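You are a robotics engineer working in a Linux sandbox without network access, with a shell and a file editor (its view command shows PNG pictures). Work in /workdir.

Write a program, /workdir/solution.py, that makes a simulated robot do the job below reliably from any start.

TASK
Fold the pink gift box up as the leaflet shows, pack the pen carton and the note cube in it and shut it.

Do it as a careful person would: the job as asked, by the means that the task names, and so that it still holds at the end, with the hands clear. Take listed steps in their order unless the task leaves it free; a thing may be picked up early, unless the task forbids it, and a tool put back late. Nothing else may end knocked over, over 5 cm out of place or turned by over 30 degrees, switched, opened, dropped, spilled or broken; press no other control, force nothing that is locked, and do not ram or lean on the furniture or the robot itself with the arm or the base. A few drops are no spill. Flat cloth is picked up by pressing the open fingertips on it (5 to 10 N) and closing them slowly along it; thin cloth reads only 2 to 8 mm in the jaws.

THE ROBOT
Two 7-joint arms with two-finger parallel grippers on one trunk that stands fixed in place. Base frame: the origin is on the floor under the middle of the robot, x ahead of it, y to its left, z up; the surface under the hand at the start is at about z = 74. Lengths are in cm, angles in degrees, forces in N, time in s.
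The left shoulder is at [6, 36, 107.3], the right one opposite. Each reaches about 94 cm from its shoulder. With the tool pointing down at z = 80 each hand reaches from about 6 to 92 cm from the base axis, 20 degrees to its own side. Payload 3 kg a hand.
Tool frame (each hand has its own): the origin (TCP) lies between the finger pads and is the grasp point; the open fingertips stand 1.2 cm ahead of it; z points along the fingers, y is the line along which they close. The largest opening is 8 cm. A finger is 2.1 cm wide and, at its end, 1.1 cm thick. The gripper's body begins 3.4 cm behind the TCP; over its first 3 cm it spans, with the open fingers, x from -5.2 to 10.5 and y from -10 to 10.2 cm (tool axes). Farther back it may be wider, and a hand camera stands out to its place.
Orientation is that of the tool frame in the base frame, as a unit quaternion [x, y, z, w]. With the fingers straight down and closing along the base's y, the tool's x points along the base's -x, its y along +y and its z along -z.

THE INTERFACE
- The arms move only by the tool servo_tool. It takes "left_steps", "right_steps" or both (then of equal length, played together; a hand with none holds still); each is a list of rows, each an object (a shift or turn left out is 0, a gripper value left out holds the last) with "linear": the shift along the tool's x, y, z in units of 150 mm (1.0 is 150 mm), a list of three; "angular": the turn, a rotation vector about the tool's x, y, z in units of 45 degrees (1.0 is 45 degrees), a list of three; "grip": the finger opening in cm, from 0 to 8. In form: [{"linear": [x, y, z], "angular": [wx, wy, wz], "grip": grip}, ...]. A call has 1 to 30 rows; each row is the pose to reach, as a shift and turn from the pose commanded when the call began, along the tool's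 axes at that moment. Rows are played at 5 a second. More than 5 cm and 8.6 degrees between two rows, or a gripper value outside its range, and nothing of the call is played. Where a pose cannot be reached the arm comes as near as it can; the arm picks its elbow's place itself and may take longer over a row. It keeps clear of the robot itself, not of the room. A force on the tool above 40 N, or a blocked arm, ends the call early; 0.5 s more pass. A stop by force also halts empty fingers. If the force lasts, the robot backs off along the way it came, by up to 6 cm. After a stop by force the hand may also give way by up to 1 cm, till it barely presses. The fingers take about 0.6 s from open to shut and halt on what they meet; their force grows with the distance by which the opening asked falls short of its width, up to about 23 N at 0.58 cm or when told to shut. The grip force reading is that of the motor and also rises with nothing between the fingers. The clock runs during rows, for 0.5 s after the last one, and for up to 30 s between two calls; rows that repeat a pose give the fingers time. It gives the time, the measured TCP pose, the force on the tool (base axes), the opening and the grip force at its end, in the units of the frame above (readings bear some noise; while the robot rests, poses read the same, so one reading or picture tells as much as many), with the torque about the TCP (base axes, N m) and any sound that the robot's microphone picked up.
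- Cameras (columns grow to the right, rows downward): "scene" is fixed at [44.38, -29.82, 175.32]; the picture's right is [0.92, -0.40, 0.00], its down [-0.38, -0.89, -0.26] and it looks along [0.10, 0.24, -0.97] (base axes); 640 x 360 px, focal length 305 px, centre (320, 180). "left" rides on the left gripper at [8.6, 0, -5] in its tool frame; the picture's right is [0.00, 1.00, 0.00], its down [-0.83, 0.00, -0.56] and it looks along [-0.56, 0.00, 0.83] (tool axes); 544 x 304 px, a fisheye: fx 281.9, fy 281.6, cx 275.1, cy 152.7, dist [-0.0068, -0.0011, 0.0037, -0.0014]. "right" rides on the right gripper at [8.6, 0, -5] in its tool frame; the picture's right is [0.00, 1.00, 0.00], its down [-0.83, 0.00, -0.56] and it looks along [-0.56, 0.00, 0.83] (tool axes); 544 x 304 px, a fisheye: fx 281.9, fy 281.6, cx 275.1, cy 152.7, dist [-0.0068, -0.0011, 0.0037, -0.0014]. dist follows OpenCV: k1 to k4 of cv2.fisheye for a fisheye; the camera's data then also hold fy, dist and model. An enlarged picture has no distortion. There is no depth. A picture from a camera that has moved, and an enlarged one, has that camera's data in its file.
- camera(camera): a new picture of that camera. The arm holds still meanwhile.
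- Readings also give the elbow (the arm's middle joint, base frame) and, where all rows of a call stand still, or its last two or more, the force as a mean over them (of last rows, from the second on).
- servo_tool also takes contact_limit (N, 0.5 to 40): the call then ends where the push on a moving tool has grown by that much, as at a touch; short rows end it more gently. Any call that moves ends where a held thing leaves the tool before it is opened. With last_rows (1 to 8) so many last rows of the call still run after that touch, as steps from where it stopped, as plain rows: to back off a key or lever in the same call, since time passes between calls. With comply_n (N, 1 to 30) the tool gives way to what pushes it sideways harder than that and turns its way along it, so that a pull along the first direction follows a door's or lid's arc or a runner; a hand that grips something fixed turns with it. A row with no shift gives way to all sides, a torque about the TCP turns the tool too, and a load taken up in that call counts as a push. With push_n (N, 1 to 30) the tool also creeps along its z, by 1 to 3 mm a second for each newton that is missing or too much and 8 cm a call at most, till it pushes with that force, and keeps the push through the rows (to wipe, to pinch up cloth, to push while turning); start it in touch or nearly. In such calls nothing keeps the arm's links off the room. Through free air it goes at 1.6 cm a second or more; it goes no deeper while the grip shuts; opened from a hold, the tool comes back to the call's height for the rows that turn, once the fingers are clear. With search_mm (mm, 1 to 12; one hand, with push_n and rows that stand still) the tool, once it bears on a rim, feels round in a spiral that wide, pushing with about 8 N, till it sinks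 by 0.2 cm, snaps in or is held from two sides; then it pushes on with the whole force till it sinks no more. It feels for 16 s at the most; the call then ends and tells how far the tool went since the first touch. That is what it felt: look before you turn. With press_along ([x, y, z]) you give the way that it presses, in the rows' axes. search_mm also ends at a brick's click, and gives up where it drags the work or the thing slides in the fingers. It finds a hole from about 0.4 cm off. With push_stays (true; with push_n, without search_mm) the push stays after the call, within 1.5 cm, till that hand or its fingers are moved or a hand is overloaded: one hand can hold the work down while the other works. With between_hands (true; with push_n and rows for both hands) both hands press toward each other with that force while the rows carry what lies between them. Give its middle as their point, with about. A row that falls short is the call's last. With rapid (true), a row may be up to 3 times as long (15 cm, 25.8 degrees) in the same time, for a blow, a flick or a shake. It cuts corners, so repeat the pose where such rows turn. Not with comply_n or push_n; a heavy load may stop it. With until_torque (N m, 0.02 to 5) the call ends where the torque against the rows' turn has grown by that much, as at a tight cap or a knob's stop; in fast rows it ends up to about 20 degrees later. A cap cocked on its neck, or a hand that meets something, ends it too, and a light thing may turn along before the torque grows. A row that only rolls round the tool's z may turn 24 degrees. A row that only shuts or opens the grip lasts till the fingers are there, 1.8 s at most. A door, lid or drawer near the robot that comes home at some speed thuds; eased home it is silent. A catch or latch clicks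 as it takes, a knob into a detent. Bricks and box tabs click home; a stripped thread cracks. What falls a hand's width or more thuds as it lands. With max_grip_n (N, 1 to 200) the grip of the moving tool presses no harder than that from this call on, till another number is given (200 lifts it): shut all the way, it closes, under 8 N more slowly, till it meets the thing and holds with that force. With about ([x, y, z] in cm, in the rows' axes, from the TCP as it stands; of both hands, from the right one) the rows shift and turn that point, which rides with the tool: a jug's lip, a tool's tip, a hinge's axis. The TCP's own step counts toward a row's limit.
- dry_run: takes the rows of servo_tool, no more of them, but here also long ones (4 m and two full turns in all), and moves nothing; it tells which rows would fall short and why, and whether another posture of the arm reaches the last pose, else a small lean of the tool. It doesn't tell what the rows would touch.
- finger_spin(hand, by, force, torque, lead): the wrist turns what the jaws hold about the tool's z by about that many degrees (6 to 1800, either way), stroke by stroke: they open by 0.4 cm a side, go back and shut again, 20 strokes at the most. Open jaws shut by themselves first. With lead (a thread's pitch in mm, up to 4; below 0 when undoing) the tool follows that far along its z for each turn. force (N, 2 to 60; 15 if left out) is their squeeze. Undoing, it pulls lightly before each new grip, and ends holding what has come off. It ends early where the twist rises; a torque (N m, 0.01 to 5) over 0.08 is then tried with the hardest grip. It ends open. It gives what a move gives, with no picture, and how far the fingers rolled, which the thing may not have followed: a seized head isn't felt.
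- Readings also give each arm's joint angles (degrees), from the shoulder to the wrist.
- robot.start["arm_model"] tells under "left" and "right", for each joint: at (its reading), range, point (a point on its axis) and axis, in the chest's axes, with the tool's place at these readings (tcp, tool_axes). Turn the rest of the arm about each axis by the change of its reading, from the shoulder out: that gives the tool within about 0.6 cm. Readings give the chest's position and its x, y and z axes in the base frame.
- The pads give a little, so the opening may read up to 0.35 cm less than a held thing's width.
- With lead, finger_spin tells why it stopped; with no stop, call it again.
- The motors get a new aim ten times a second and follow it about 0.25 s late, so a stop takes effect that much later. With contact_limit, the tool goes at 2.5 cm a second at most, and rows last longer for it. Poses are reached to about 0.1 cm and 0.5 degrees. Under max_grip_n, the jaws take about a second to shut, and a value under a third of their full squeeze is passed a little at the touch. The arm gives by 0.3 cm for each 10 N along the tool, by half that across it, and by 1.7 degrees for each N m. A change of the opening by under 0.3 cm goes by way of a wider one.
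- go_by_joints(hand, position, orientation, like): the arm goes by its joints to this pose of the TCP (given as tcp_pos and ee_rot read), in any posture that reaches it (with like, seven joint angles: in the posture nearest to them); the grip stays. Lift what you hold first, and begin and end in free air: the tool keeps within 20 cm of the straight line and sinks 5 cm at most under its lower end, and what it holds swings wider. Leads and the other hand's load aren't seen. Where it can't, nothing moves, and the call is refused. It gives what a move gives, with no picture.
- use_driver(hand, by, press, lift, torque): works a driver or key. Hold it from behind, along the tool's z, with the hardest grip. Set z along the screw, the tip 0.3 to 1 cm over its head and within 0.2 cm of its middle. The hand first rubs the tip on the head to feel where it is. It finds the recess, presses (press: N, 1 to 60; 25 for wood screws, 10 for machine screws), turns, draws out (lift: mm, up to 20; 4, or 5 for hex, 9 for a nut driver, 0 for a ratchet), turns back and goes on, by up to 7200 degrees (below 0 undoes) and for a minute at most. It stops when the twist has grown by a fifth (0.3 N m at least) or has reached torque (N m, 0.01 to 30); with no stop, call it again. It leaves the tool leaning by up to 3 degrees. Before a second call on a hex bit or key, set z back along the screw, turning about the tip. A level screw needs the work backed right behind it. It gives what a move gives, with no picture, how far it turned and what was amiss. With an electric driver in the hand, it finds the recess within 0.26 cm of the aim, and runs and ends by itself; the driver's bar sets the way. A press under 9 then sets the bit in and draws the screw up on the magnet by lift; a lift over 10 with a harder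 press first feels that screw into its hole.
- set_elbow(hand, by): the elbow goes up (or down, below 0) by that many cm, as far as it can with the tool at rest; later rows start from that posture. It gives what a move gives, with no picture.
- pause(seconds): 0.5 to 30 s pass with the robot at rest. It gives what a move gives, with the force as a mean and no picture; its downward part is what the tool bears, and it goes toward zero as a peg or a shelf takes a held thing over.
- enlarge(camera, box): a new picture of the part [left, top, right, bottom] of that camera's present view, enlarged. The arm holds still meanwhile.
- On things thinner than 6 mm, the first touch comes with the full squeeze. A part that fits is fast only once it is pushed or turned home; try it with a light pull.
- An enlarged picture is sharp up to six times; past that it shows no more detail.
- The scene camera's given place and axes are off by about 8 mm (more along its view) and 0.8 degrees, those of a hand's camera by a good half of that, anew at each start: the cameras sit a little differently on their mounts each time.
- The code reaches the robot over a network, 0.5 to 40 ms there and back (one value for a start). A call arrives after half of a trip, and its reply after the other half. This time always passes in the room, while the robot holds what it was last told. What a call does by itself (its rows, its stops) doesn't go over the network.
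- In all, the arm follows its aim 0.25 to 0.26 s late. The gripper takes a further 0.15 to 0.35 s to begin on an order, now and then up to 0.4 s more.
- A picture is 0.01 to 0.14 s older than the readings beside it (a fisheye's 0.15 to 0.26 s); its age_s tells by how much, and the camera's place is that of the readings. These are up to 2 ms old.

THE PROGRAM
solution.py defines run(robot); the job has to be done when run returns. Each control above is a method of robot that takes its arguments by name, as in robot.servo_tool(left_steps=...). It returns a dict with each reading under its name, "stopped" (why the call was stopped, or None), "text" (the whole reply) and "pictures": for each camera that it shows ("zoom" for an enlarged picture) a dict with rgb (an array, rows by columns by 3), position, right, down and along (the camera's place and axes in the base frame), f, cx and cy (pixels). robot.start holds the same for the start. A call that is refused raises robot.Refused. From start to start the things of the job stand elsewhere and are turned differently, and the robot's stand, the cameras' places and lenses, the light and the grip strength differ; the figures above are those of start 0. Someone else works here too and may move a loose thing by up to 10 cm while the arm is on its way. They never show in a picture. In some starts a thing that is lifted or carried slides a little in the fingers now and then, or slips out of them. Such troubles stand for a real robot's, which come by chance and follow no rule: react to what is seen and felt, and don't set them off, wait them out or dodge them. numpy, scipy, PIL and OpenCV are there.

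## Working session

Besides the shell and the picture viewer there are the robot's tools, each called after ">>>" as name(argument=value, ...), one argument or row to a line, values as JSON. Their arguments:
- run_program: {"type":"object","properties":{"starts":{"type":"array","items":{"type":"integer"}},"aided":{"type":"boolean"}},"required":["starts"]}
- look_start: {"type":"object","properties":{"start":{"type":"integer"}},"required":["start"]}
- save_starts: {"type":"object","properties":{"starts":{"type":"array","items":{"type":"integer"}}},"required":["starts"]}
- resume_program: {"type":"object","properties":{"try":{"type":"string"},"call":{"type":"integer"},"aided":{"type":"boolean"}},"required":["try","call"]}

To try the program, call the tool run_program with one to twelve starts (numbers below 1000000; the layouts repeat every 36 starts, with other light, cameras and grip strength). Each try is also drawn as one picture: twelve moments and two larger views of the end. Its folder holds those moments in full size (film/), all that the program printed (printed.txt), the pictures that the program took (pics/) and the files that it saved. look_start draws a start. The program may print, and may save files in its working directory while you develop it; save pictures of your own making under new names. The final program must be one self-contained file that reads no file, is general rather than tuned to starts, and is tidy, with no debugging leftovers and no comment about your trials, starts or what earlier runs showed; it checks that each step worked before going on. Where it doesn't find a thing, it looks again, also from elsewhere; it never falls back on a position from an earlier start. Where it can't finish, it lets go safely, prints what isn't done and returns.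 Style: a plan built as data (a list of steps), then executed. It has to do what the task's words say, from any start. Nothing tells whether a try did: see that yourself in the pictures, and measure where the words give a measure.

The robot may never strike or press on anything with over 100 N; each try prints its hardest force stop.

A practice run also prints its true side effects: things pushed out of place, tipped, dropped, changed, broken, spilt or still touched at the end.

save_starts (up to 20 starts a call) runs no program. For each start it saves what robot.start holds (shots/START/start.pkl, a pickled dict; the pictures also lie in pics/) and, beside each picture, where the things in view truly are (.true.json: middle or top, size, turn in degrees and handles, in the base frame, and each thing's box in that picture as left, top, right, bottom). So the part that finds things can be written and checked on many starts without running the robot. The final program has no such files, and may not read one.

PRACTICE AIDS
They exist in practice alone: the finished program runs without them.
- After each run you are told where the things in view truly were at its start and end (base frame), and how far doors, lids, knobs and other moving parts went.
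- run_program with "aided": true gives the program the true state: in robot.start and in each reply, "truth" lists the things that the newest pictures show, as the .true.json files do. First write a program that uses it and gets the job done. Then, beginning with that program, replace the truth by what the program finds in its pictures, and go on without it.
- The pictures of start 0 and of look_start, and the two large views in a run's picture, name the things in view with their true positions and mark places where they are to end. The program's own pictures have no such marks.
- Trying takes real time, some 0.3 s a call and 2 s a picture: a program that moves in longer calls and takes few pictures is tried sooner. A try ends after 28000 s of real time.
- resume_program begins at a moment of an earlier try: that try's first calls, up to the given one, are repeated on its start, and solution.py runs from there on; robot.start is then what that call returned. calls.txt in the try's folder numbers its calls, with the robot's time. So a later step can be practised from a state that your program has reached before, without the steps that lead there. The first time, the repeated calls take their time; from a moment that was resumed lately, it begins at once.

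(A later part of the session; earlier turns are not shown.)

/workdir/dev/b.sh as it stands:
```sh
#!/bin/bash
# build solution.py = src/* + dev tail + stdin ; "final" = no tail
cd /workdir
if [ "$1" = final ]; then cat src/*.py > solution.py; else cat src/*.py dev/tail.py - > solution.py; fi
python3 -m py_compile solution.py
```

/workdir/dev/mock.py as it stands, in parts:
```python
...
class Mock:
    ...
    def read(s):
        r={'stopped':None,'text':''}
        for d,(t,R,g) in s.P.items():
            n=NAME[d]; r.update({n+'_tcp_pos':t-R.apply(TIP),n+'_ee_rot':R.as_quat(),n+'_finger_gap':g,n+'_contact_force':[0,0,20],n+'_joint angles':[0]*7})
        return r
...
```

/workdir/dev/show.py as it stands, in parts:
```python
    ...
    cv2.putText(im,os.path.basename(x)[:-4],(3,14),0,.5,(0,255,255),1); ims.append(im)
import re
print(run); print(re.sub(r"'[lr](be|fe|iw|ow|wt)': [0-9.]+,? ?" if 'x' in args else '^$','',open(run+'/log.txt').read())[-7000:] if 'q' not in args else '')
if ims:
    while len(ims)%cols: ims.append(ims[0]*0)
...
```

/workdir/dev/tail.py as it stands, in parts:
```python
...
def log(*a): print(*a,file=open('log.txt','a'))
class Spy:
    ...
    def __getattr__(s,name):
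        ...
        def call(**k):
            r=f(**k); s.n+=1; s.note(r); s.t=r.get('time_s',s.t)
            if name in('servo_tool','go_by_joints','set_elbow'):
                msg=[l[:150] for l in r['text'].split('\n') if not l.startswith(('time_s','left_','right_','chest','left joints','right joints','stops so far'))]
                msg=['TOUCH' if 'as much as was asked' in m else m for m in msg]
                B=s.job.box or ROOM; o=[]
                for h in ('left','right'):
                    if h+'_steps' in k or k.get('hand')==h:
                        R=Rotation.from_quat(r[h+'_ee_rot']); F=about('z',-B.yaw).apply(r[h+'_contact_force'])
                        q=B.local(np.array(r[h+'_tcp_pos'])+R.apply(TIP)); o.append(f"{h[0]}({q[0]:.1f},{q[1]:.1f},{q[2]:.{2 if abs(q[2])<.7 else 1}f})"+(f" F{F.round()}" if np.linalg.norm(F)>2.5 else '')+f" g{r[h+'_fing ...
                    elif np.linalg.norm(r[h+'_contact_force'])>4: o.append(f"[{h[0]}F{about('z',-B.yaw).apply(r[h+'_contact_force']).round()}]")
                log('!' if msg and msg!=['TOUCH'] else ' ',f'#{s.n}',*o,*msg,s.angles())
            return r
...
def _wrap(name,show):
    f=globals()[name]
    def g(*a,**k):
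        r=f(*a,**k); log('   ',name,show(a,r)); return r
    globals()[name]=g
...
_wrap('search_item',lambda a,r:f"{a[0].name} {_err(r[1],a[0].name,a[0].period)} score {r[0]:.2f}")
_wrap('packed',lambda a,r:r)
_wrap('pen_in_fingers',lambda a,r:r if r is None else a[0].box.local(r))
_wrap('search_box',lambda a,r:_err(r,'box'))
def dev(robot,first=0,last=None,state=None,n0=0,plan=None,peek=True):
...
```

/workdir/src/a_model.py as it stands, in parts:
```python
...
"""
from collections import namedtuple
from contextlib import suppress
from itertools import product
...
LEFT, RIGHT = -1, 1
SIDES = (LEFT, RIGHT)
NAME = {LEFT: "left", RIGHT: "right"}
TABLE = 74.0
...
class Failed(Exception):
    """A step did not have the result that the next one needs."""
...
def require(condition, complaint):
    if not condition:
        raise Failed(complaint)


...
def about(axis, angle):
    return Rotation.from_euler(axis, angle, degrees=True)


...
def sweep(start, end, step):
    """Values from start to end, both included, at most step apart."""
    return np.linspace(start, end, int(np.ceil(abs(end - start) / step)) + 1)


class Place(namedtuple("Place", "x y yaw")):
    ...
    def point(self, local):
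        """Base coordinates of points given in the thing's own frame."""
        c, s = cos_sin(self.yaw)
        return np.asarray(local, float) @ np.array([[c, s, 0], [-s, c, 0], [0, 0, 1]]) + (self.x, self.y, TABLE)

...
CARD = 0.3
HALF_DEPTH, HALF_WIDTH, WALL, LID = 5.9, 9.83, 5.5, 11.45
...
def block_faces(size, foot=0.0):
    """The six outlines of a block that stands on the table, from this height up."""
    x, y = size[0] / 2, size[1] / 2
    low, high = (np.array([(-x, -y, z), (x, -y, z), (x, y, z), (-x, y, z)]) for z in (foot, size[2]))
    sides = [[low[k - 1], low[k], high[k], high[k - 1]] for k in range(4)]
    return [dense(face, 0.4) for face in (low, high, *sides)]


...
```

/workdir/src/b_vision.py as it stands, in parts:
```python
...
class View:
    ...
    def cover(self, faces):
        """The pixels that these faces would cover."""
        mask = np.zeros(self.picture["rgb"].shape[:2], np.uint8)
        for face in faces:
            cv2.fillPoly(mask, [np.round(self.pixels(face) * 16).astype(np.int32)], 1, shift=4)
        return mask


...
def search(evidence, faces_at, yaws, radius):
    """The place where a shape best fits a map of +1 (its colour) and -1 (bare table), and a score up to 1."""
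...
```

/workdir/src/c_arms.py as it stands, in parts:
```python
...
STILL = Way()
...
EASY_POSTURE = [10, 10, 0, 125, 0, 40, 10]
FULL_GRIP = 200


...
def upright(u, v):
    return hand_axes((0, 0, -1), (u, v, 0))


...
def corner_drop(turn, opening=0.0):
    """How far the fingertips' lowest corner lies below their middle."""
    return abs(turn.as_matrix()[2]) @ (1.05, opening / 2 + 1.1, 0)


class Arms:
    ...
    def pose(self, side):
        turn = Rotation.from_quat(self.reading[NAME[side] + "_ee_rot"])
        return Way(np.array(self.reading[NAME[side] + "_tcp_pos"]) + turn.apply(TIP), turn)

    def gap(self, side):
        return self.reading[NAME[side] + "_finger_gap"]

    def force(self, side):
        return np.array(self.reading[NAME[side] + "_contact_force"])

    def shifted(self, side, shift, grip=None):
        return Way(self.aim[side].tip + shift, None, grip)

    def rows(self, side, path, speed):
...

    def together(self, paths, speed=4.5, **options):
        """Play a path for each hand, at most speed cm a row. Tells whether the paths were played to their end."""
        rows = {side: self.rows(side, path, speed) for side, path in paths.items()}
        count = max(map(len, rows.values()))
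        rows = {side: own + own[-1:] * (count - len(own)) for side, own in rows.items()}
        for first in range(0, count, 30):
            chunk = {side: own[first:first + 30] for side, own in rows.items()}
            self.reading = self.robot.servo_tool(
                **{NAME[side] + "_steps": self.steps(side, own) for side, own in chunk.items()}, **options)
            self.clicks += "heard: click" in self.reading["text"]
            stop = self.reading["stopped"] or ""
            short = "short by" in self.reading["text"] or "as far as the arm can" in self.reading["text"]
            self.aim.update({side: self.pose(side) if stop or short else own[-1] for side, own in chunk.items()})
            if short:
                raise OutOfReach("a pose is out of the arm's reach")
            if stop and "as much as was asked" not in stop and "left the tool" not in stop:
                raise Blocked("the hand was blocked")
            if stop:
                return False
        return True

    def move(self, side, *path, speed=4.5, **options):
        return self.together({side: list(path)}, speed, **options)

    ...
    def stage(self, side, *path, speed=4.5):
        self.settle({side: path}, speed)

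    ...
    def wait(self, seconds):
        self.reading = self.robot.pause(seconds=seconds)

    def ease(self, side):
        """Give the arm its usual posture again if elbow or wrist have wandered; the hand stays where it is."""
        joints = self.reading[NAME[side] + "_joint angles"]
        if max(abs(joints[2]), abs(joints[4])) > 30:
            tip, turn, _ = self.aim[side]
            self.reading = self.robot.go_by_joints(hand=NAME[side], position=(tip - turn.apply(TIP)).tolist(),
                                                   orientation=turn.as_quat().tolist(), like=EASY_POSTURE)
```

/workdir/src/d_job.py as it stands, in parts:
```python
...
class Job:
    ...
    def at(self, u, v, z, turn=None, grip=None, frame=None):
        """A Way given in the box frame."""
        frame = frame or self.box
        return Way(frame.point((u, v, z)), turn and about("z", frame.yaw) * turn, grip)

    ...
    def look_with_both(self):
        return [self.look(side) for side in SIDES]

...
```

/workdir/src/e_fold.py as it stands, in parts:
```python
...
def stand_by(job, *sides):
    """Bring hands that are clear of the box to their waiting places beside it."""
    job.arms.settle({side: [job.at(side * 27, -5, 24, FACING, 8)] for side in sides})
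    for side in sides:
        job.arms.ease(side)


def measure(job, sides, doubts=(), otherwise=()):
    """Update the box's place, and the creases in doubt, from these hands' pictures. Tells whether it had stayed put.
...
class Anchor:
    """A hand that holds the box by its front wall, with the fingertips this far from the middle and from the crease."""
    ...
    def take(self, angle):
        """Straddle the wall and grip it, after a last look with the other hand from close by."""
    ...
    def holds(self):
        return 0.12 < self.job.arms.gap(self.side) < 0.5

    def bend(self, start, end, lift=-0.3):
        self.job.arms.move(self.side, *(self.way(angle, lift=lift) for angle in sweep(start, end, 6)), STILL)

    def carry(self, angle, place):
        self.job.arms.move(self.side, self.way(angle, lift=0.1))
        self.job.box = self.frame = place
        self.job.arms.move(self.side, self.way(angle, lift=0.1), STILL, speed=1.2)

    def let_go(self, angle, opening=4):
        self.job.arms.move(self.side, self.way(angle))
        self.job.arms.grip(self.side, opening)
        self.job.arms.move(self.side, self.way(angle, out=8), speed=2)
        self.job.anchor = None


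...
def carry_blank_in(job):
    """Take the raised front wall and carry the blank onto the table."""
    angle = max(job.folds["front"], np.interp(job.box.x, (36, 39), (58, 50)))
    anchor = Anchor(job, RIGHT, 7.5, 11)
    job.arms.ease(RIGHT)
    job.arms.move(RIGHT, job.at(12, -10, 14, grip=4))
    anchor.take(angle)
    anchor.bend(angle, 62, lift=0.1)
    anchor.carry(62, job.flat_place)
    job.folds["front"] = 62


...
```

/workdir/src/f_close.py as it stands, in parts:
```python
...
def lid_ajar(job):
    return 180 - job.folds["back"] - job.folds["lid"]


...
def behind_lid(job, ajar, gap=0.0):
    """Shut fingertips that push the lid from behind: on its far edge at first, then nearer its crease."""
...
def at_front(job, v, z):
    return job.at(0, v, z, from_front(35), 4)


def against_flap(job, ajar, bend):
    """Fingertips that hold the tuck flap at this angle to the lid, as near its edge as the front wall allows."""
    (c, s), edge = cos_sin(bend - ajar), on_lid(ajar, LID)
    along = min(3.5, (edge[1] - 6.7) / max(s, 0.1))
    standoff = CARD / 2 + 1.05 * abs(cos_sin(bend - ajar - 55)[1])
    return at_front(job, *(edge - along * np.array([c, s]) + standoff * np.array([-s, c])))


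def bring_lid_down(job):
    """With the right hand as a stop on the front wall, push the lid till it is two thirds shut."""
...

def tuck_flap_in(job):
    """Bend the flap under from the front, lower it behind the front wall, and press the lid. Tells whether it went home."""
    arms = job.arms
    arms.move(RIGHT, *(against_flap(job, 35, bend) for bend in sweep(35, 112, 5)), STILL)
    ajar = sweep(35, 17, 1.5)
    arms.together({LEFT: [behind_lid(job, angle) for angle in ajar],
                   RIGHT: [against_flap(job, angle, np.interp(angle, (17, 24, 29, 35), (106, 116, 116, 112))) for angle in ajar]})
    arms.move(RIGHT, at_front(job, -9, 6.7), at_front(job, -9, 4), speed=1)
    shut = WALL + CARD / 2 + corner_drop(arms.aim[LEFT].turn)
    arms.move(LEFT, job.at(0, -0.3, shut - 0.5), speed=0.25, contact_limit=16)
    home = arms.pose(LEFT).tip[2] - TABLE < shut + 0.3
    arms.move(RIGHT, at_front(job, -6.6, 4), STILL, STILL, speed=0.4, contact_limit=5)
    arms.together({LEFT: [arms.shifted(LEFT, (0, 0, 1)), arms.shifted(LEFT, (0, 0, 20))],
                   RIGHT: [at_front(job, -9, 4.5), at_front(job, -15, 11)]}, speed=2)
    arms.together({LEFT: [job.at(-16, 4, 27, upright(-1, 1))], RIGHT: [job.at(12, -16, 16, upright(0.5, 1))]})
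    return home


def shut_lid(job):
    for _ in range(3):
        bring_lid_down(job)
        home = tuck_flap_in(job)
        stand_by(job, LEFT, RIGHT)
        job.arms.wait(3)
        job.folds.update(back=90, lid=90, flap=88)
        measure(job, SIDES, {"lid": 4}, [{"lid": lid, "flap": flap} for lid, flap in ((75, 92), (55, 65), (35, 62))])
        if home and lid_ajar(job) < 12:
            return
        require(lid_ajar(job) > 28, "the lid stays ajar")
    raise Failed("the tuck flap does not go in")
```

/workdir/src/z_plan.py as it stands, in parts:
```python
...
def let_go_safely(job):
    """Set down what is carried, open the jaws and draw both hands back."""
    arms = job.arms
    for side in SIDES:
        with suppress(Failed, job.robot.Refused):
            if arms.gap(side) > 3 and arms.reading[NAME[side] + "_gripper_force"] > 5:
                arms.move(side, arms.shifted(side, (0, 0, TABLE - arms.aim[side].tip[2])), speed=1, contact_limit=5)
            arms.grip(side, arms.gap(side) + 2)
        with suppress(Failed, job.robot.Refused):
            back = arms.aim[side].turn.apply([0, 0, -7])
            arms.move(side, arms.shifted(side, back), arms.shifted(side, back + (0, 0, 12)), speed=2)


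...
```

```bash
cd /workdir; python3 - <<'P'
import re
def sub(path,a,b,n=1):
    s=open(path).read(); assert s.count(a)>=1,(path,a); assert n!=1 or s.count(a)==1,(path,a,s.count(a)); open(path,'w').write(s.replace(a,b))
sub('src/a_model.py','from collections import namedtuple\n','import re\nfrom collections import namedtuple\n')
sub('src/c_arms.py','''    def together(self, paths, speed=4.5, **options):
        """Play a path for each hand, at most speed cm a row. Tells whether the paths were played to their end."""
''','''    def together(self, paths, speed=4.5, dodges=3, **options):
        """Play a path for each hand, at most speed cm a row. Tells whether the paths were played to their end.

        Where the wrists would meet, an empty hand leans outward about its fingertips and goes on.
        """
''')
sub('src/c_arms.py','''            if short:
                raise''','''            crowded = re.search(r"(left|right) hand out of reach.*row (\\d+): the arm would meet the other", self.reading["text"])
            side = crowded and (LEFT if crowded[1] == "left" else RIGHT)
            if crowded and dodges and not self.holds(side):
                rest = {hand: own[first + int(crowded[2]) - 1:] for hand, own in rows.items()}
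                rest[side] = [row._replace(turn=about("x", 6 * side) * row.turn) for row in rest[side]]
                return self.together(rest, speed, dodges - 1, **options)
            if short:
                raise''')
sub('src/c_arms.py','''    def force(self, side):''','''    def holds(self, side):
        return self.gap(side) > 0.12 and self.reading[NAME[side] + "_gripper_force"] > 5

    def force(self, side):''')
sub('src/c_arms.py','''        joints = self.reading[NAME[side] + "_joint angles"]
        if max(abs(joints[2]), abs(joints[4])) > 30:
''','''        if max(self.twist(side, 2), self.twist(side, 4)) > 30:
''')
sub('src/c_arms.py','''    def ease(self, side):''','''    def twist(self, side, joint):
        return abs(self.reading[NAME[side] + "_joint angles"][joint])

    def ease(self, side):''')
sub('src/c_arms.py','max(self.twist(side, 2), self.twist(side, 4))','max(self.twist(side, UPPER_ARM), self.twist(side, FOREARM))')
sub('src/c_arms.py','FULL_GRIP = 200\n','UPPER_ARM, FOREARM = 2, 4\nFULL_GRIP = 200\n')
sub('src/e_fold.py','''    """Take the raised front wall and carry the blank onto the table."""
    angle = max(job.folds["front"], np.interp(job.box.x, (36, 39), (58, 50)))
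    anchor = Anchor(job, RIGHT, 7.5, 11)
    job.arms.ease(RIGHT)
    job.arms.move(RIGHT, job.at(12, -10, 14, grip=4))
    anchor.take(angle)
    anchor.bend(angle, 62, lift=0.1)
    anchor.carry(62, job.flat_place)
''','''    """Take the raised front wall and carry the blank onto the table; grip anew if that has swung the elbow inward."""
    arms, anchor = job.arms, Anchor(job, RIGHT, 7.5, 11)
    for again in (False, True):
        angle = max(job.folds["front"], np.interp(job.box.x, (36, 39), (58, 50)))
        arms.ease(RIGHT)
        arms.move(RIGHT, job.at(12, -10, 14, grip=4))
        anchor.take(angle)
        anchor.bend(angle, 62, lift=0.1)
        anchor.carry(62, job.flat_place)
        if again or arms.twist(RIGHT, UPPER_ARM) < 55:
            break
        anchor.let_go(angle)
        arms.stage(RIGHT, job.at(12, -10, 14), job.at(20, 4, 18, upright(1, 0)))
''')
s=open('src/f_close.py').read()
i=s.index('def tuck_flap_in')
s=s[:i]+'''def tuck_flap_in(job):
    """Bend the flap under from the front, lower it behind the front wall, and press the lid. Tells whether it went home."""
    arms = job.arms
    arms.move(RIGHT, *(against_flap(job, 35, bend) for bend in sweep(35, 112, 5)), STILL)
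    ajar = sweep(35, 17, 1.5)
    with suppress(Blocked):
        arms.together({LEFT: [behind_lid(job, angle) for angle in ajar],
                       RIGHT: [against_flap(job, angle, np.interp(angle, (17, 24, 29, 35), (106, 116, 116, 112)))
                               for angle in ajar]})
    arms.move(RIGHT, at_front(job, -9, 6.7), at_front(job, -9, 4), speed=1)
    shut = WALL + CARD / 2 + corner_drop(arms.aim[LEFT].turn)
    arms.move(LEFT, job.at(0, -0.3, shut - 0.5), speed=0.25, contact_limit=16)
    home = arms.pose(LEFT).tip[2] - TABLE < shut + 0.3 and arms.force(LEFT)[2] > 4
    arms.move(RIGHT, at_front(job, -6.6, 4), STILL, STILL, speed=0.4, contact_limit=5)
    arms.together({LEFT: [arms.shifted(LEFT, (0, 0, 1)), arms.shifted(LEFT, (0, 0, 20))],
                   RIGHT: [at_front(job, -9, 4.5), at_front(job, -15, 11)]}, speed=2)
    arms.together({LEFT: [job.at(-16, 4, 27, upright(-1, 1))], RIGHT: [job.at(12, -16, 16, upright(0.5, 1))]})
    return home


def sticking_out(job, view):
    """How much pink shows around the outline of the shut box, as a share of that outline's area."""
    shut = view.cover([job.box.point(face) for face in block_faces((2 * HALF_WIDTH + CARD, 2 * HALF_DEPTH + CARD, WALL + CARD))])
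    beyond = ndimage.distance_transform_edt(shut == 0)
    return (view.colours["pink"] & (beyond > 4) & (beyond < 40)).sum() / max(1, shut.sum())


def shut_lid(job):
    for _ in range(3):
        bring_lid_down(job)
        home = tuck_flap_in(job)
        stand_by(job, LEFT, RIGHT)
        job.arms.wait(3)
        job.folds.update(back=90, lid=90, flap=88)
        measure(job, SIDES, {"lid": 4}, [{"lid": lid, "flap": flap} for lid, flap in ((75, 92), (55, 65), (35, 62))])
        if max(sticking_out(job, view) for view in job.look_with_both()) < 0.03 and home:
            return
        require(lid_ajar(job) > 28, "the lid stays ajar")
    raise Failed("the tuck flap does not go in")
'''
open('src/f_close.py','w').write(s)
sub('src/z_plan.py','''arms.gap(side) > 3 and arms.reading[NAME[side] + "_gripper_force"] > 5''','''arms.holds(side) and arms.gap(side) > 3''')
sub('dev/tail.py',"_wrap('packed',lambda a,r:r)\n","_wrap('packed',lambda a,r:r)\n_wrap('sticking_out',lambda a,r:round(r,3))\n")
sub('dev/tail.py',"                log('!' if msg","                print(s.n,*[f\"{h[0]} {np.round(r[h+'_joint angles']).astype(int).tolist()} {r[h+'_gripper_force']}\" for h in ('left','right')],name,file=open('jlog.txt','a'))\n                log('!' if msg")
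P
echo "def run(robot): dev(robot,peek=False)" | dev/b.sh; cat dev/mock.py | head -60
```

```text
# offline kinematic mock: records the rows, reports clearances
import glob,numpy as np,cv2,sys
from scipy.spatial import cKDTree
for f in sorted(glob.glob('/workdir/src/*.py')): exec(open(f).read())
np.set_printoptions(precision=1,suppress=True,linewidth=200)
def blk(x,y,z,st=.6):
    ax=[np.linspace(a,b,max(2,int(np.ceil(abs(b-a)/st))+1)) for a,b in (x,y,z)]
    G=np.stack(np.meshgrid(*ax,indexing='ij'),-1); k=np.zeros(G.shape[:3],bool); k[[0,-1]]=1; k[:,[0,-1]]=1; k[:,:,[0,-1]]=1
    return G[k]
def hand(g):
    H={}
    tip=blk((-1.05,1.05),(g/2,g/2+1.1),(-.6,1.2),.3); arm=blk((-1.05,1.05),(0,1.2),(-3.4,-.6),.3); arm[:,1]+=g/2+np.clip((-.6-arm[:,2])*.95,0,1.4)
    H['tip']=np.vstack([tip,tip*[1,-1,1]]); H['finger']=np.vstack([arm,arm*[1,-1,1]])
    Q=blk((-4,4),(-10,10),(-4,4)); C=Q*[0,1,0]; C[:,1]=np.clip(C[:,1],-6,6); Q=C+4*(Q-C)/np.linalg.norm(Q-C,axis=1,keepdims=True)+[0,0,-7.35]
    H['body']=np.vstack([Q,blk((-1.9,1.9),(-10.1,10.1),(-10.5,-3.9))]); H['black']=blk((-5.2,-2.7),(-1.7,1.7),(-8,-4.4))
    H['cam']=np.vstack([about('y',-34).apply(blk((-1.5,1.5),(-1.5,1.5),(-1.5,1.5)))+[9.3,0,-6.5],np.linspace((3,0,-9.3),(8.4,0,-7.2),10)])
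    a,z=np.meshgrid(np.linspace(0,6.28,24),np.linspace(-28,-11,12)); H['wrist']=np.vstack([np.stack([4.4*np.cos(a),4.4*np.sin(a),z],-1).reshape(-1,3),about('z',-135).apply(blk((3,9),(-2,2),(-14.5,-11),1))])
    return H
def pts(tip,turn,g): return {k:turn.apply(P-TIP)+tip for k,P in hand(g).items()}
def frames(folds):
    F={None:(np.eye(3),np.array([0,0,CARD/2]))}
    for name,(parent,point,axis,outline) in PANELS.items():
        turn,shift=F[parent]; fold=cv2.Rodrigues(axis*np.radians(folds.get(name,0.0)))[0]; F[name]=turn@fold,shift+turn@(point-fold@point)
    return F
def pdist(P,fr,outline):
    Q=(P-fr[1])@fr[0]; V=outline[::2,:2]; lo,hi=V.min(0)-3,V.max(0)+3
    Q=Q[(abs(Q[:,2])<3)&(Q[:,:2]>lo).all(1)&(Q[:,:2]<hi).all(1)]
    if not len(Q): return 9
    c=outline[:,:2].astype(np.float32); e=np.array([max(0,-cv2.pointPolygonTest(c,(float(q[0]),float(q[1])),True)) for q in Q])
    return np.hypot(e,Q[:,2]).min()-.15
class Mock:
    class Refused(Exception): pass
    def __init__(s,box=Place(50,0,-90)):
        s.P={d:[box.point((d*27,-5,24)),about('z',box.yaw)*FACING,8] for d in SIDES}; s.start=s.read(); s.rec=[]; s.n=0; s.tag=''
    def read(s):
        r={'stopped':None,'text':''}
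        for d,(t,R,g) in s.P.items():
            n=NAME[d]; r.update({n+'_tcp_pos':t-R.apply(TIP),n+'_ee_rot':R.as_quat(),n+'_finger_gap':g,n+'_contact_force':[0,0,20],n+'_joint angles':[0]*7})
        return r
    def pause(s,seconds): return s.read()
    def servo_tool(s,**k):
        s.n+=1; S={d:list(s.P[d]) for d in SIDES}
        for i in range(len(k.get('left_steps') or k['right_steps'])):
            for d in SIDES:
                if NAME[d]+'_steps' in k:
                    row=k[NAME[d]+'_steps'][i]; t,R,_=S[d]; N=R*Rotation.from_rotvec(np.array(row['angular'])*45,degrees=True)
                    p=t-R.apply(TIP)+R.apply(np.array(row['linear'])*15)+N.apply(TIP); o=s.P[d]
                    assert np.linalg.norm(p-N.apply(TIP)-o[0]+o[1].apply(TIP))<5 and np.degrees((o[1].inv()*N).magnitude())<8.6,(s.tag,s.n,i)
                    s.P[d]=[p,N,row.get('grip',o[2])]
            s.rec.append((s.tag,s.n,[d for d in SIDES if NAME[d]+'_steps' in k],{d:list(s.P[d]) for d in SIDES},s.job.box,dict(s.job.folds)))
        return s.read()
def require(*a): pass
def measure(*a,**k): pass
def mockjob(folds={},anchor=None):
    m=Mock(); j=m.job=Job(m); j.box=j.work_place=j.flat_place=j.edge_place=Place(50,0,-90); j.folds=dict(folds); return m,j
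def play(m,j,plan):
    for title,step,*d in plan: m.tag=title; step(j,*d)
def report(m,lim=1.0,since=0,parts=('finger','body','black','cam','wrist'),hands=4):
    out={}
    for tag,n,ds,P,box,folds in m.rec[since:]:
```

>>> run_program(
  starts=[2,18,30,4],
  aided=true,
)

```text
start 2: the program ran to its end; ended at 306 s after 138 calls; force stops 0; side effects: desk set front is still touched; desk set left inner is still touched; picture: runs/078_start2/film.png
truly, at the start (base frame, cm): pink gift box middle [60.8, -9.7, 74.1], turned -23.0 degrees; pen carton middle [59.5, 21.8, 74.8], turned 34.0 degrees; pink gift box inside top [60.9, -9.4, 74.3], turned -23.0 degrees; note cube middle [47.5, -47.9, 75.2], turned 109.0 degrees; pink gift box front wall middle [57.5, -17.7, 74.1], turned to 0.0 degrees (shut 90.0, open 0.0); pink gift box left lid wing middle [57.5, 10.4, 74.1], turned to 0.0 degrees (shut 90.0, open 0.0); pink gift box right front ear middle [68.7, -22.2, 74.1], turned to -0.0 degrees (shut 90.0, open 0.0); pink gift box left back ear middle [52.9, 2.8, 74.1], turned to 0.0 degrees (shut 90.0, open 0.0); pink gift box lid middle [67.4, 6.1, 74.1], turned to -0.0 degrees (shut 90.0, open 0.0); pink gift box tuck flap middle [70.5, 13.6, 74.1], turned to -0.0 degrees (shut 90.0, open 0.0); pink gift box back wall middle [64.1, -1.7, 74.1], turned to -0.0 degrees (shut 90.0, open 0.0); pink gift box left front ear middle [46.3, -12.9, 74.1], turned to -0.0 degrees (shut 90.0, open 0.0); pink gift box left outer wall middle [49.1, -4.9, 74.1], turned to -0.0 degrees (shut 90.0, open 0.0); header sign middle [58.5, -62.5, 78.8], turned 0.0 degrees; pink gift box left wall top middle [46.3, -3.7, 74.1], turned to 0.0 degrees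 (shut 90.0, open 0.0); pink gift box left inner wall middle [43.5, -2.5, 74.1], turned to 0.0 degrees (shut 90.0, open 0.0)
truly, at the end (base frame, cm): pink gift box middle [50.1, 0.1, 74.2], turned -90.0 degrees; pen carton middle [70.6, 28.1, 74.8], turned 0.0 degrees; pink gift box inside top [50.5, 0.1, 74.3], turned -90.0 degrees; pink gift box left inner wall middle [50.1, 7.4, 82.0], turned to 11.0 degrees (shut 90.0, open 0.0); pink gift box left wall top middle [50.1, 9.7, 79.9], turned to 37.6 degrees (shut 90.0, open 0.0); pink gift box right front ear middle [44.0, -12.0, 76.8], turned to -0.9 degrees (shut 90.0, open 0.0); pink gift box left outer wall middle [50.1, 9.9, 76.9], turned to 90.4 degrees (shut 90.0, open 0.0); pink gift box front wall middle [44.1, 0.1, 76.9], turned to 87.7 degrees (shut 90.0, open 0.0); pink gift box left front ear middle [46.7, 9.6, 76.9], turned to 89.9 degrees (shut 90.0, open 0.0); pink gift box left back ear middle [54.6, 9.3, 77.6], turned to 96.0 degrees (shut 90.0, open 0.0); pink gift box right outer wall middle [50.1, -12.5, 74.2], turned to 0.4 degrees (shut 90.0, open 0.0); pink gift box right wall top middle [50.0, -15.6, 74.2], turned to -0.3 degrees (shut 90.0, open 0.0); pink gift box left lid wing middle [60.4, 10.8, 84.7], turned to 0.9 degrees (shut 90.0, open 0.0); pink gift box right inner wall middle [50.0, -18.6, 74.2], turned to 0.2 degrees (shut 90.0, open 0.0); pink gift box right back ear middle [57.0, -12.0, 76.5], turned to -1.1 degrees (shut 90.0, open 0.0); pink gift box back wall middle [57.1, 0.1, 76.7], turned to 66.8 degrees (shut 90.0, open 0.0)
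truly, parts that move: pink gift box front wall turns from 90 (shut) to 0 (open) degrees: 0 at the start, 0 to 138.8 on the way, 87.7 at the end; pink gift box left lid wing turns from 90 (shut) to 0 (open) degrees: 0 at the start, 0 to 1.1 on the way, 0.9 at the end; pink gift box right front ear turns from 90 (shut) to 0 (open) degrees: -0 at the start, -6.1 to 1.2 on the way, -0.9 at the end; pink gift box left back ear turns from 90 (shut) to 0 (open) degrees: 0 at the start, -1.2 to 109.1 on the way, 96 at the end; pink gift box lid turns from 90 (shut) to 0 (open) degrees: -0 at the start, -0.2 to 14.7 on the way, 0.7 at the end; pink gift box tuck flap turns from 90 (shut) to 0 (open) degrees: -0 at the start, -0 to 2.2 on the way, 1.5 at the end; pink gift box back wall turns from 90 (shut) to 0 (open) degrees: -0 at the start, -0 to 137.9 on the way, 66.8 at the end; pink gift box left front ear turns from 90 (shut) to 0 (open) degrees: -0 at the start, -6.1 to 120.5 on the way, 89.9 at the end
FAILED fold the left inner wall over the hand was blocked

start 18: the program ran to its end; ended at 160 s after 95 calls; force stops 0; side effects: desk set front is still touched; picture: runs/078_start18/film.png
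truly, at the start (base frame, cm): pink gift box middle [57.4, 25.2, 74.1], turned -55.0 degrees; pen carton middle [60.7, 53.0, 74.8], turned -96.0 degrees; pink gift box inside top [57.7, 25.4, 74.3], turned -55.0 degrees; note cube middle [49.6, -3.5, 75.2], turned -78.0 degrees; pink gift box left inner wall middle [46.5, 40.5, 74.1], turned to 0.0 degrees (shut 90.0, open 0.0); pink gift box right front ear middle [57.4, 10.4, 74.1], turned to -0.0 degrees (shut 90.0, open 0.0); pink gift box left wall top middle [48.3, 38.0, 74.1], turned to 0.0 degrees (shut 90.0, open 0.0); pink gift box left back ear middle [57.3, 40.0, 74.1], turned to 0.0 degrees (shut 90.0, open 0.0); pink gift box left outer wall middle [50.1, 35.5, 74.1], turned to -0.0 degrees (shut 90.0, open 0.0); pink gift box right inner wall middle [68.2, 10.0, 74.1], turned to 0.0 degrees (shut 90.0, open 0.0); pink gift box right wall top middle [66.5, 12.4, 74.1], turned to 0.0 degrees (shut 90.0, open 0.0); pink gift box left lid wing middle [65.2, 44.0, 74.1], turned to 0.0 degrees (shut 90.0, open 0.0); pink gift box right outer wall middle [64.7, 15.0, 74.1], turned to -0.0 degrees (shut 90.0, open 0.0); pink gift box left front ear middle [43.4, 30.1, 74.1], turned to -0.0 degrees (shut 90.0, open 0.0); pink gift box front wall middle [50.3, 20.2, 74.1], turned to 0.0 degrees (shut 90.0, open 0.0); pink gift box back wall middle [64.4, 30.2, 74.1], turned to -0.0 degrees (shut 90.0, open 0.0)
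truly, at the end (base frame, cm): pink gift box middle [47.1, 5.5, 74.2], turned -90.0 degrees; pen carton middle [73.7, 54.4, 74.8], turned -180.0 degrees; pink gift box inside top [47.5, 5.5, 74.3], turned -90.0 degrees; note cube middle [65.4, -23.0, 75.2], turned -90.0 degrees; pink gift box right front ear middle [39.7, -6.6, 76.3], turned to 0.0 degrees (shut 90.0, open 0.0); pink gift box front wall middle [39.6, 5.5, 76.4], turned to 54.4 degrees (shut 90.0, open 0.0); pink gift box right outer wall middle [47.2, -7.1, 74.2], turned to 0.7 degrees (shut 90.0, open 0.0); pink gift box right wall top middle [47.2, -10.2, 74.2], turned to -0.1 degrees (shut 90.0, open 0.0); pink gift box right inner wall middle [47.2, -13.2, 74.2], turned to 0.0 degrees (shut 90.0, open 0.0); pink gift box right back ear middle [55.7, -6.5, 74.2], turned to 0.6 degrees (shut 90.0, open 0.0); pink gift box back wall middle [55.8, 5.6, 74.2], turned to 0.0 degrees (shut 90.0, open 0.0); pink gift box left front ear middle [39.6, 17.6, 76.4], turned to 0.0 degrees (shut 90.0, open 0.0); pink gift box left outer wall middle [47.0, 18.1, 74.2], turned to 0.1 degrees (shut 90.0, open 0.0); pink gift box left wall top middle [47.0, 21.2, 74.2], turned to 0.1 degrees (shut 90.0, open 0.0); pink gift box right lid wing middle [64.4, -5.1, 74.2], turned to 0.5 degrees (shut 90.0, open 0.0); pink gift box left back ear middle [55.6, 17.6, 74.2], turned to 0.1 degrees (shut 90.0, open 0.0)
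truly, parts that move: pink gift box left inner wall turns from 90 (shut) to 0 (open) degrees: 0 at the start, 0 to 0 on the way, 0 at the end; pink gift box right front ear turns from 90 (shut) to 0 (open) degrees: -0 at the start, -0 to 0.8 on the way, 0 at the end; pink gift box left wall top turns from 90 (shut) to 0 (open) degrees: 0 at the start, 0 to 0.1 on the way, 0.1 at the end; pink gift box left back ear turns from 90 (shut) to 0 (open) degrees: 0 at the start, 0 to 0.1 on the way, 0.1 at the end; pink gift box left outer wall turns from 90 (shut) to 0 (open) degrees: -0 at the start, -0 to 0.1 on the way, 0.1 at the end; pink gift box right inner wall turns from 90 (shut) to 0 (open) degrees: 0 at the start, 0 to 0.1 on the way, 0 at the end; pink gift box right wall top turns from 90 (shut) to 0 (open) degrees: 0 at the start, -0.1 to 0 on the way, -0.1 at the end; pink gift box left lid wing turns from 90 (shut) to 0 (open) degrees: 0 at the start, 0 to 0.1 on the way, 0.1 at the end
FAILED carry the box onto the table a pose is out of the arm's reach

start 30: the program ran to its end; ended at 752 s after 361 calls; force stops 0; side effects: none; picture: runs/078_start30/film.png
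truly, at the start (base frame, cm): pink gift box middle [39.9, 9.7, 74.1], turned -99.0 degrees; pen carton middle [51.0, 39.9, 74.8], turned 87.0 degrees; pink gift box inside top [40.3, 9.6, 74.3], turned -99.0 degrees; note cube middle [50.2, -28.3, 75.2], turned -79.0 degrees; pink gift box left inner wall middle [42.7, 28.2, 74.1], turned to 0.0 degrees (shut 90.0, open 0.0); pink gift box left wall top middle [42.2, 25.2, 74.1], turned to 0.0 degrees (shut 90.0, open 0.0); pink gift box right lid wing middle [55.4, -3.5, 74.1], turned to 0.0 degrees (shut 90.0, open 0.0); pink gift box left back ear middle [50.1, 20.4, 74.1], turned to 0.0 degrees (shut 90.0, open 0.0); pink gift box left outer wall middle [41.8, 22.2, 74.1], turned to -0.0 degrees (shut 90.0, open 0.0); pink gift box right back ear middle [46.5, -3.5, 74.1], turned to 0.0 degrees (shut 90.0, open 0.0); pink gift box left lid wing middle [58.6, 17.7, 74.1], turned to 0.0 degrees (shut 90.0, open 0.0); pink gift box left front ear middle [33.3, 22.9, 74.1], turned to -0.0 degrees (shut 90.0, open 0.0); pink gift box right inner wall middle [37.1, -8.8, 74.1], turned to 0.0 degrees (shut 90.0, open 0.0); pink gift box right wall top middle [37.6, -5.8, 74.1], turned to 0.0 degrees (shut 90.0, open 0.0); pink gift box right outer wall middle [38.0, -2.8, 74.1], turned to -0.0 degrees (shut 90.0, open 0.0); pink gift box lid middle [56.9, 7.1, 74.1], turned to -0.0 degrees (shut 90.0, open 0.0)
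truly, at the end (base frame, cm): pink gift box middle [53.8, 6.3, 74.1], turned -90.0 degrees; pen carton middle [51.3, 6.7, 75.1], turned -91.0 degrees; pink gift box inside top [54.2, 6.3, 74.3], turned -90.0 degrees; note cube middle [56.2, 6.5, 75.5], turned -91.0 degrees; pink gift box left lid wing middle [53.6, 14.9, 81.4], turned to 93.9 degrees (shut 90.0, open 0.0); pink gift box right lid wing middle [53.6, -2.2, 81.4], turned to 94.6 degrees (shut 90.0, open 0.0); pink gift box left wall top middle [53.8, 15.8, 79.7], turned to 80.8 degrees (shut 90.0, open 0.0); pink gift box right wall top middle [53.8, -3.2, 79.7], turned to 81.0 degrees (shut 90.0, open 0.0); pink gift box left outer wall middle [53.8, 16.2, 76.9], turned to 89.6 degrees (shut 90.0, open 0.0); pink gift box left inner wall middle [53.8, 15.4, 77.1], turned to 98.4 degrees (shut 90.0, open 0.0); pink gift box right outer wall middle [53.8, -3.5, 76.9], turned to 89.6 degrees (shut 90.0, open 0.0); pink gift box tuck flap middle [47.9, 6.3, 85.8], turned to 46.9 degrees (shut 90.0, open 0.0); pink gift box lid middle [54.9, 6.3, 83.0], turned to 53.1 degrees (shut 90.0, open 0.0); header sign middle [48.5, -47.5, 78.8], turned 0.0 degrees; pink gift box front wall middle [47.9, 6.3, 76.9], turned to 90.0 degrees (shut 90.0, open 0.0); sign holder middle [48.5, -47.5, 75.0], turned -90.0 degrees
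truly, parts that move: pink gift box left inner wall turns from 90 (shut) to 0 (open) degrees: 0 at the start, 0 to 109.8 on the way, 98.4 at the end; pink gift box left wall top turns from 90 (shut) to 0 (open) degrees: 0 at the start, -0.1 to 98.3 on the way, 80.8 at the end; pink gift box right lid wing turns from 90 (shut) to 0 (open) degrees: 0 at the start, 0 to 172 on the way, 94.6 at the end; pink gift box left back ear turns from 90 (shut) to 0 (open) degrees: 0 at the start, -1.1 to 107 on the way, 89.5 at the end; pink gift box left outer wall turns from 90 (shut) to 0 (open) degrees: -0 at the start, -0 to 90 on the way, 89.6 at the end; pink gift box right back ear turns from 90 (shut) to 0 (open) degrees: 0 at the start, -3.9 to 136.2 on the way, 89.5 at the end; pink gift box left lid wing turns from 90 (shut) to 0 (open) degrees: 0 at the start, 0 to 172 on the way, 93.9 at the end; pink gift box left front ear turns from 90 (shut) to 0 (open) degrees: -0 at the start, -12.9 to 114.8 on the way, 89.5 at the end
FAILED shut the lid the tuck flap does not go in

start 4: the program ran to its end; ended at 783 s after 384 calls; force stops 0; side effects: none; picture: runs/078_start4/film.png
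truly, at the start (base frame, cm): pink gift box middle [67.8, 17.1, 74.1], turned 177.0 degrees; pen carton middle [55.9, 41.4, 74.8], turned 96.0 degrees; pink gift box inside top [67.8, 16.7, 74.3], turned 177.0 degrees; note cube middle [50.7, -26.1, 75.2], turned -34.0 degrees; pink gift box tuck flap middle [66.4, -8.1, 74.1], turned to -0.0 degrees (shut 90.0, open 0.0); pink gift box lid middle [66.8, 0.0, 74.1], turned to -0.0 degrees (shut 90.0, open 0.0); pink gift box right lid wing middle [56.1, 0.4, 74.1], turned to 0.0 degrees (shut 90.0, open 0.0); pink gift box right front ear middle [56.2, 26.3, 74.1], turned to -0.0 degrees (shut 90.0, open 0.0); pink gift box left lid wing middle [77.5, -0.8, 74.1], turned to 0.0 degrees (shut 90.0, open 0.0); pink gift box back wall middle [67.3, 8.4, 74.1], turned to -0.0 degrees (shut 90.0, open 0.0); pink gift box right inner wall middle [49.1, 18.1, 74.1], turned to 0.0 degrees (shut 90.0, open 0.0); pink gift box right wall top middle [52.1, 18.0, 74.1], turned to 0.0 degrees (shut 90.0, open 0.0); pink gift box right back ear middle [55.2, 9.3, 74.1], turned to 0.0 degrees (shut 90.0, open 0.0); pink gift box right outer wall middle [55.2, 17.8, 74.1], turned to -0.0 degrees (shut 90.0, open 0.0); pink gift box left back ear middle [79.4, 7.9, 74.1], turned to 0.0 degrees (shut 90.0, open 0.0); pink gift box front wall middle [68.3, 25.7, 74.1], turned to 0.0 degrees (shut 90.0, open 0.0)
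truly, at the end (base frame, cm): pen carton middle [53.7, 0.1, 75.1], turned 90.0 degrees; pink gift box inside top [56.4, -0.1, 74.3], turned -90.0 degrees; note cube middle [58.9, 0.0, 75.5], turned 0.0 degrees; pink gift box left lid wing middle [55.9, 8.5, 81.4], turned to 93.8 degrees (shut 90.0, open 0.0); pink gift box right lid wing middle [55.8, -8.6, 81.4], turned to 94.3 degrees (shut 90.0, open 0.0); pink gift box left wall top middle [56.1, 9.4, 79.7], turned to 81.9 degrees (shut 90.0, open 0.0); pink gift box right wall top middle [56.0, -9.6, 79.7], turned to 80.7 degrees (shut 90.0, open 0.0); pink gift box left outer wall middle [56.1, 9.8, 76.9], turned to 89.6 degrees (shut 90.0, open 0.0); pink gift box right outer wall middle [56.0, -9.9, 76.9], turned to 89.6 degrees (shut 90.0, open 0.0); pink gift box tuck flap middle [50.1, -0.1, 85.8], turned to 45.2 degrees (shut 90.0, open 0.0); header sign middle [63.5, -47.5, 78.8], turned 0.0 degrees; pink gift box lid middle [57.1, -0.1, 83.0], turned to 53.5 degrees (shut 90.0, open 0.0); sign holder middle [63.5, -47.5, 75.0], turned -90.0 degrees; pink gift box front wall middle [50.2, -0.1, 76.9], turned to 91.2 degrees (shut 90.0, open 0.0); small bagged notepad middle [53.5, -59.0, 78.4], turned -90.0 degrees; small bagged notepad middle [57.5, -59.0, 78.4], turned -90.0 degrees
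truly, parts that move: pink gift box tuck flap turns from 90 (shut) to 0 (open) degrees: -0 at the start, -0 to 94.2 on the way, 45.2 at the end; pink gift box lid turns from 90 (shut) to 0 (open) degrees: -0 at the start, -71.2 to 86.6 on the way, 53.5 at the end; pink gift box right lid wing turns from 90 (shut) to 0 (open) degrees: 0 at the start, 0 to 172 on the way, 94.3 at the end; pink gift box right front ear turns from 90 (shut) to 0 (open) degrees: -0 at the start, -10 to 140.5 on the way, 89.5 at the end; pink gift box left lid wing turns from 90 (shut) to 0 (open) degrees: 0 at the start, 0 to 172 on the way, 93.8 at the end; pink gift box back wall turns from 90 (shut) to 0 (open) degrees: -0 at the start, -0 to 137.2 on the way, 91.4 at the end; pink gift box right inner wall turns from 90 (shut) to 0 (open) degrees: 0 at the start, 0 to 110.5 on the way, 98.4 at the end; pink gift box right wall top turns from 90 (shut) to 0 (open) degrees: 0 at the start, -0.3 to 99.2 on the way, 80.7 at the end
FAILED shut the lid the tuck flap does not go in
```

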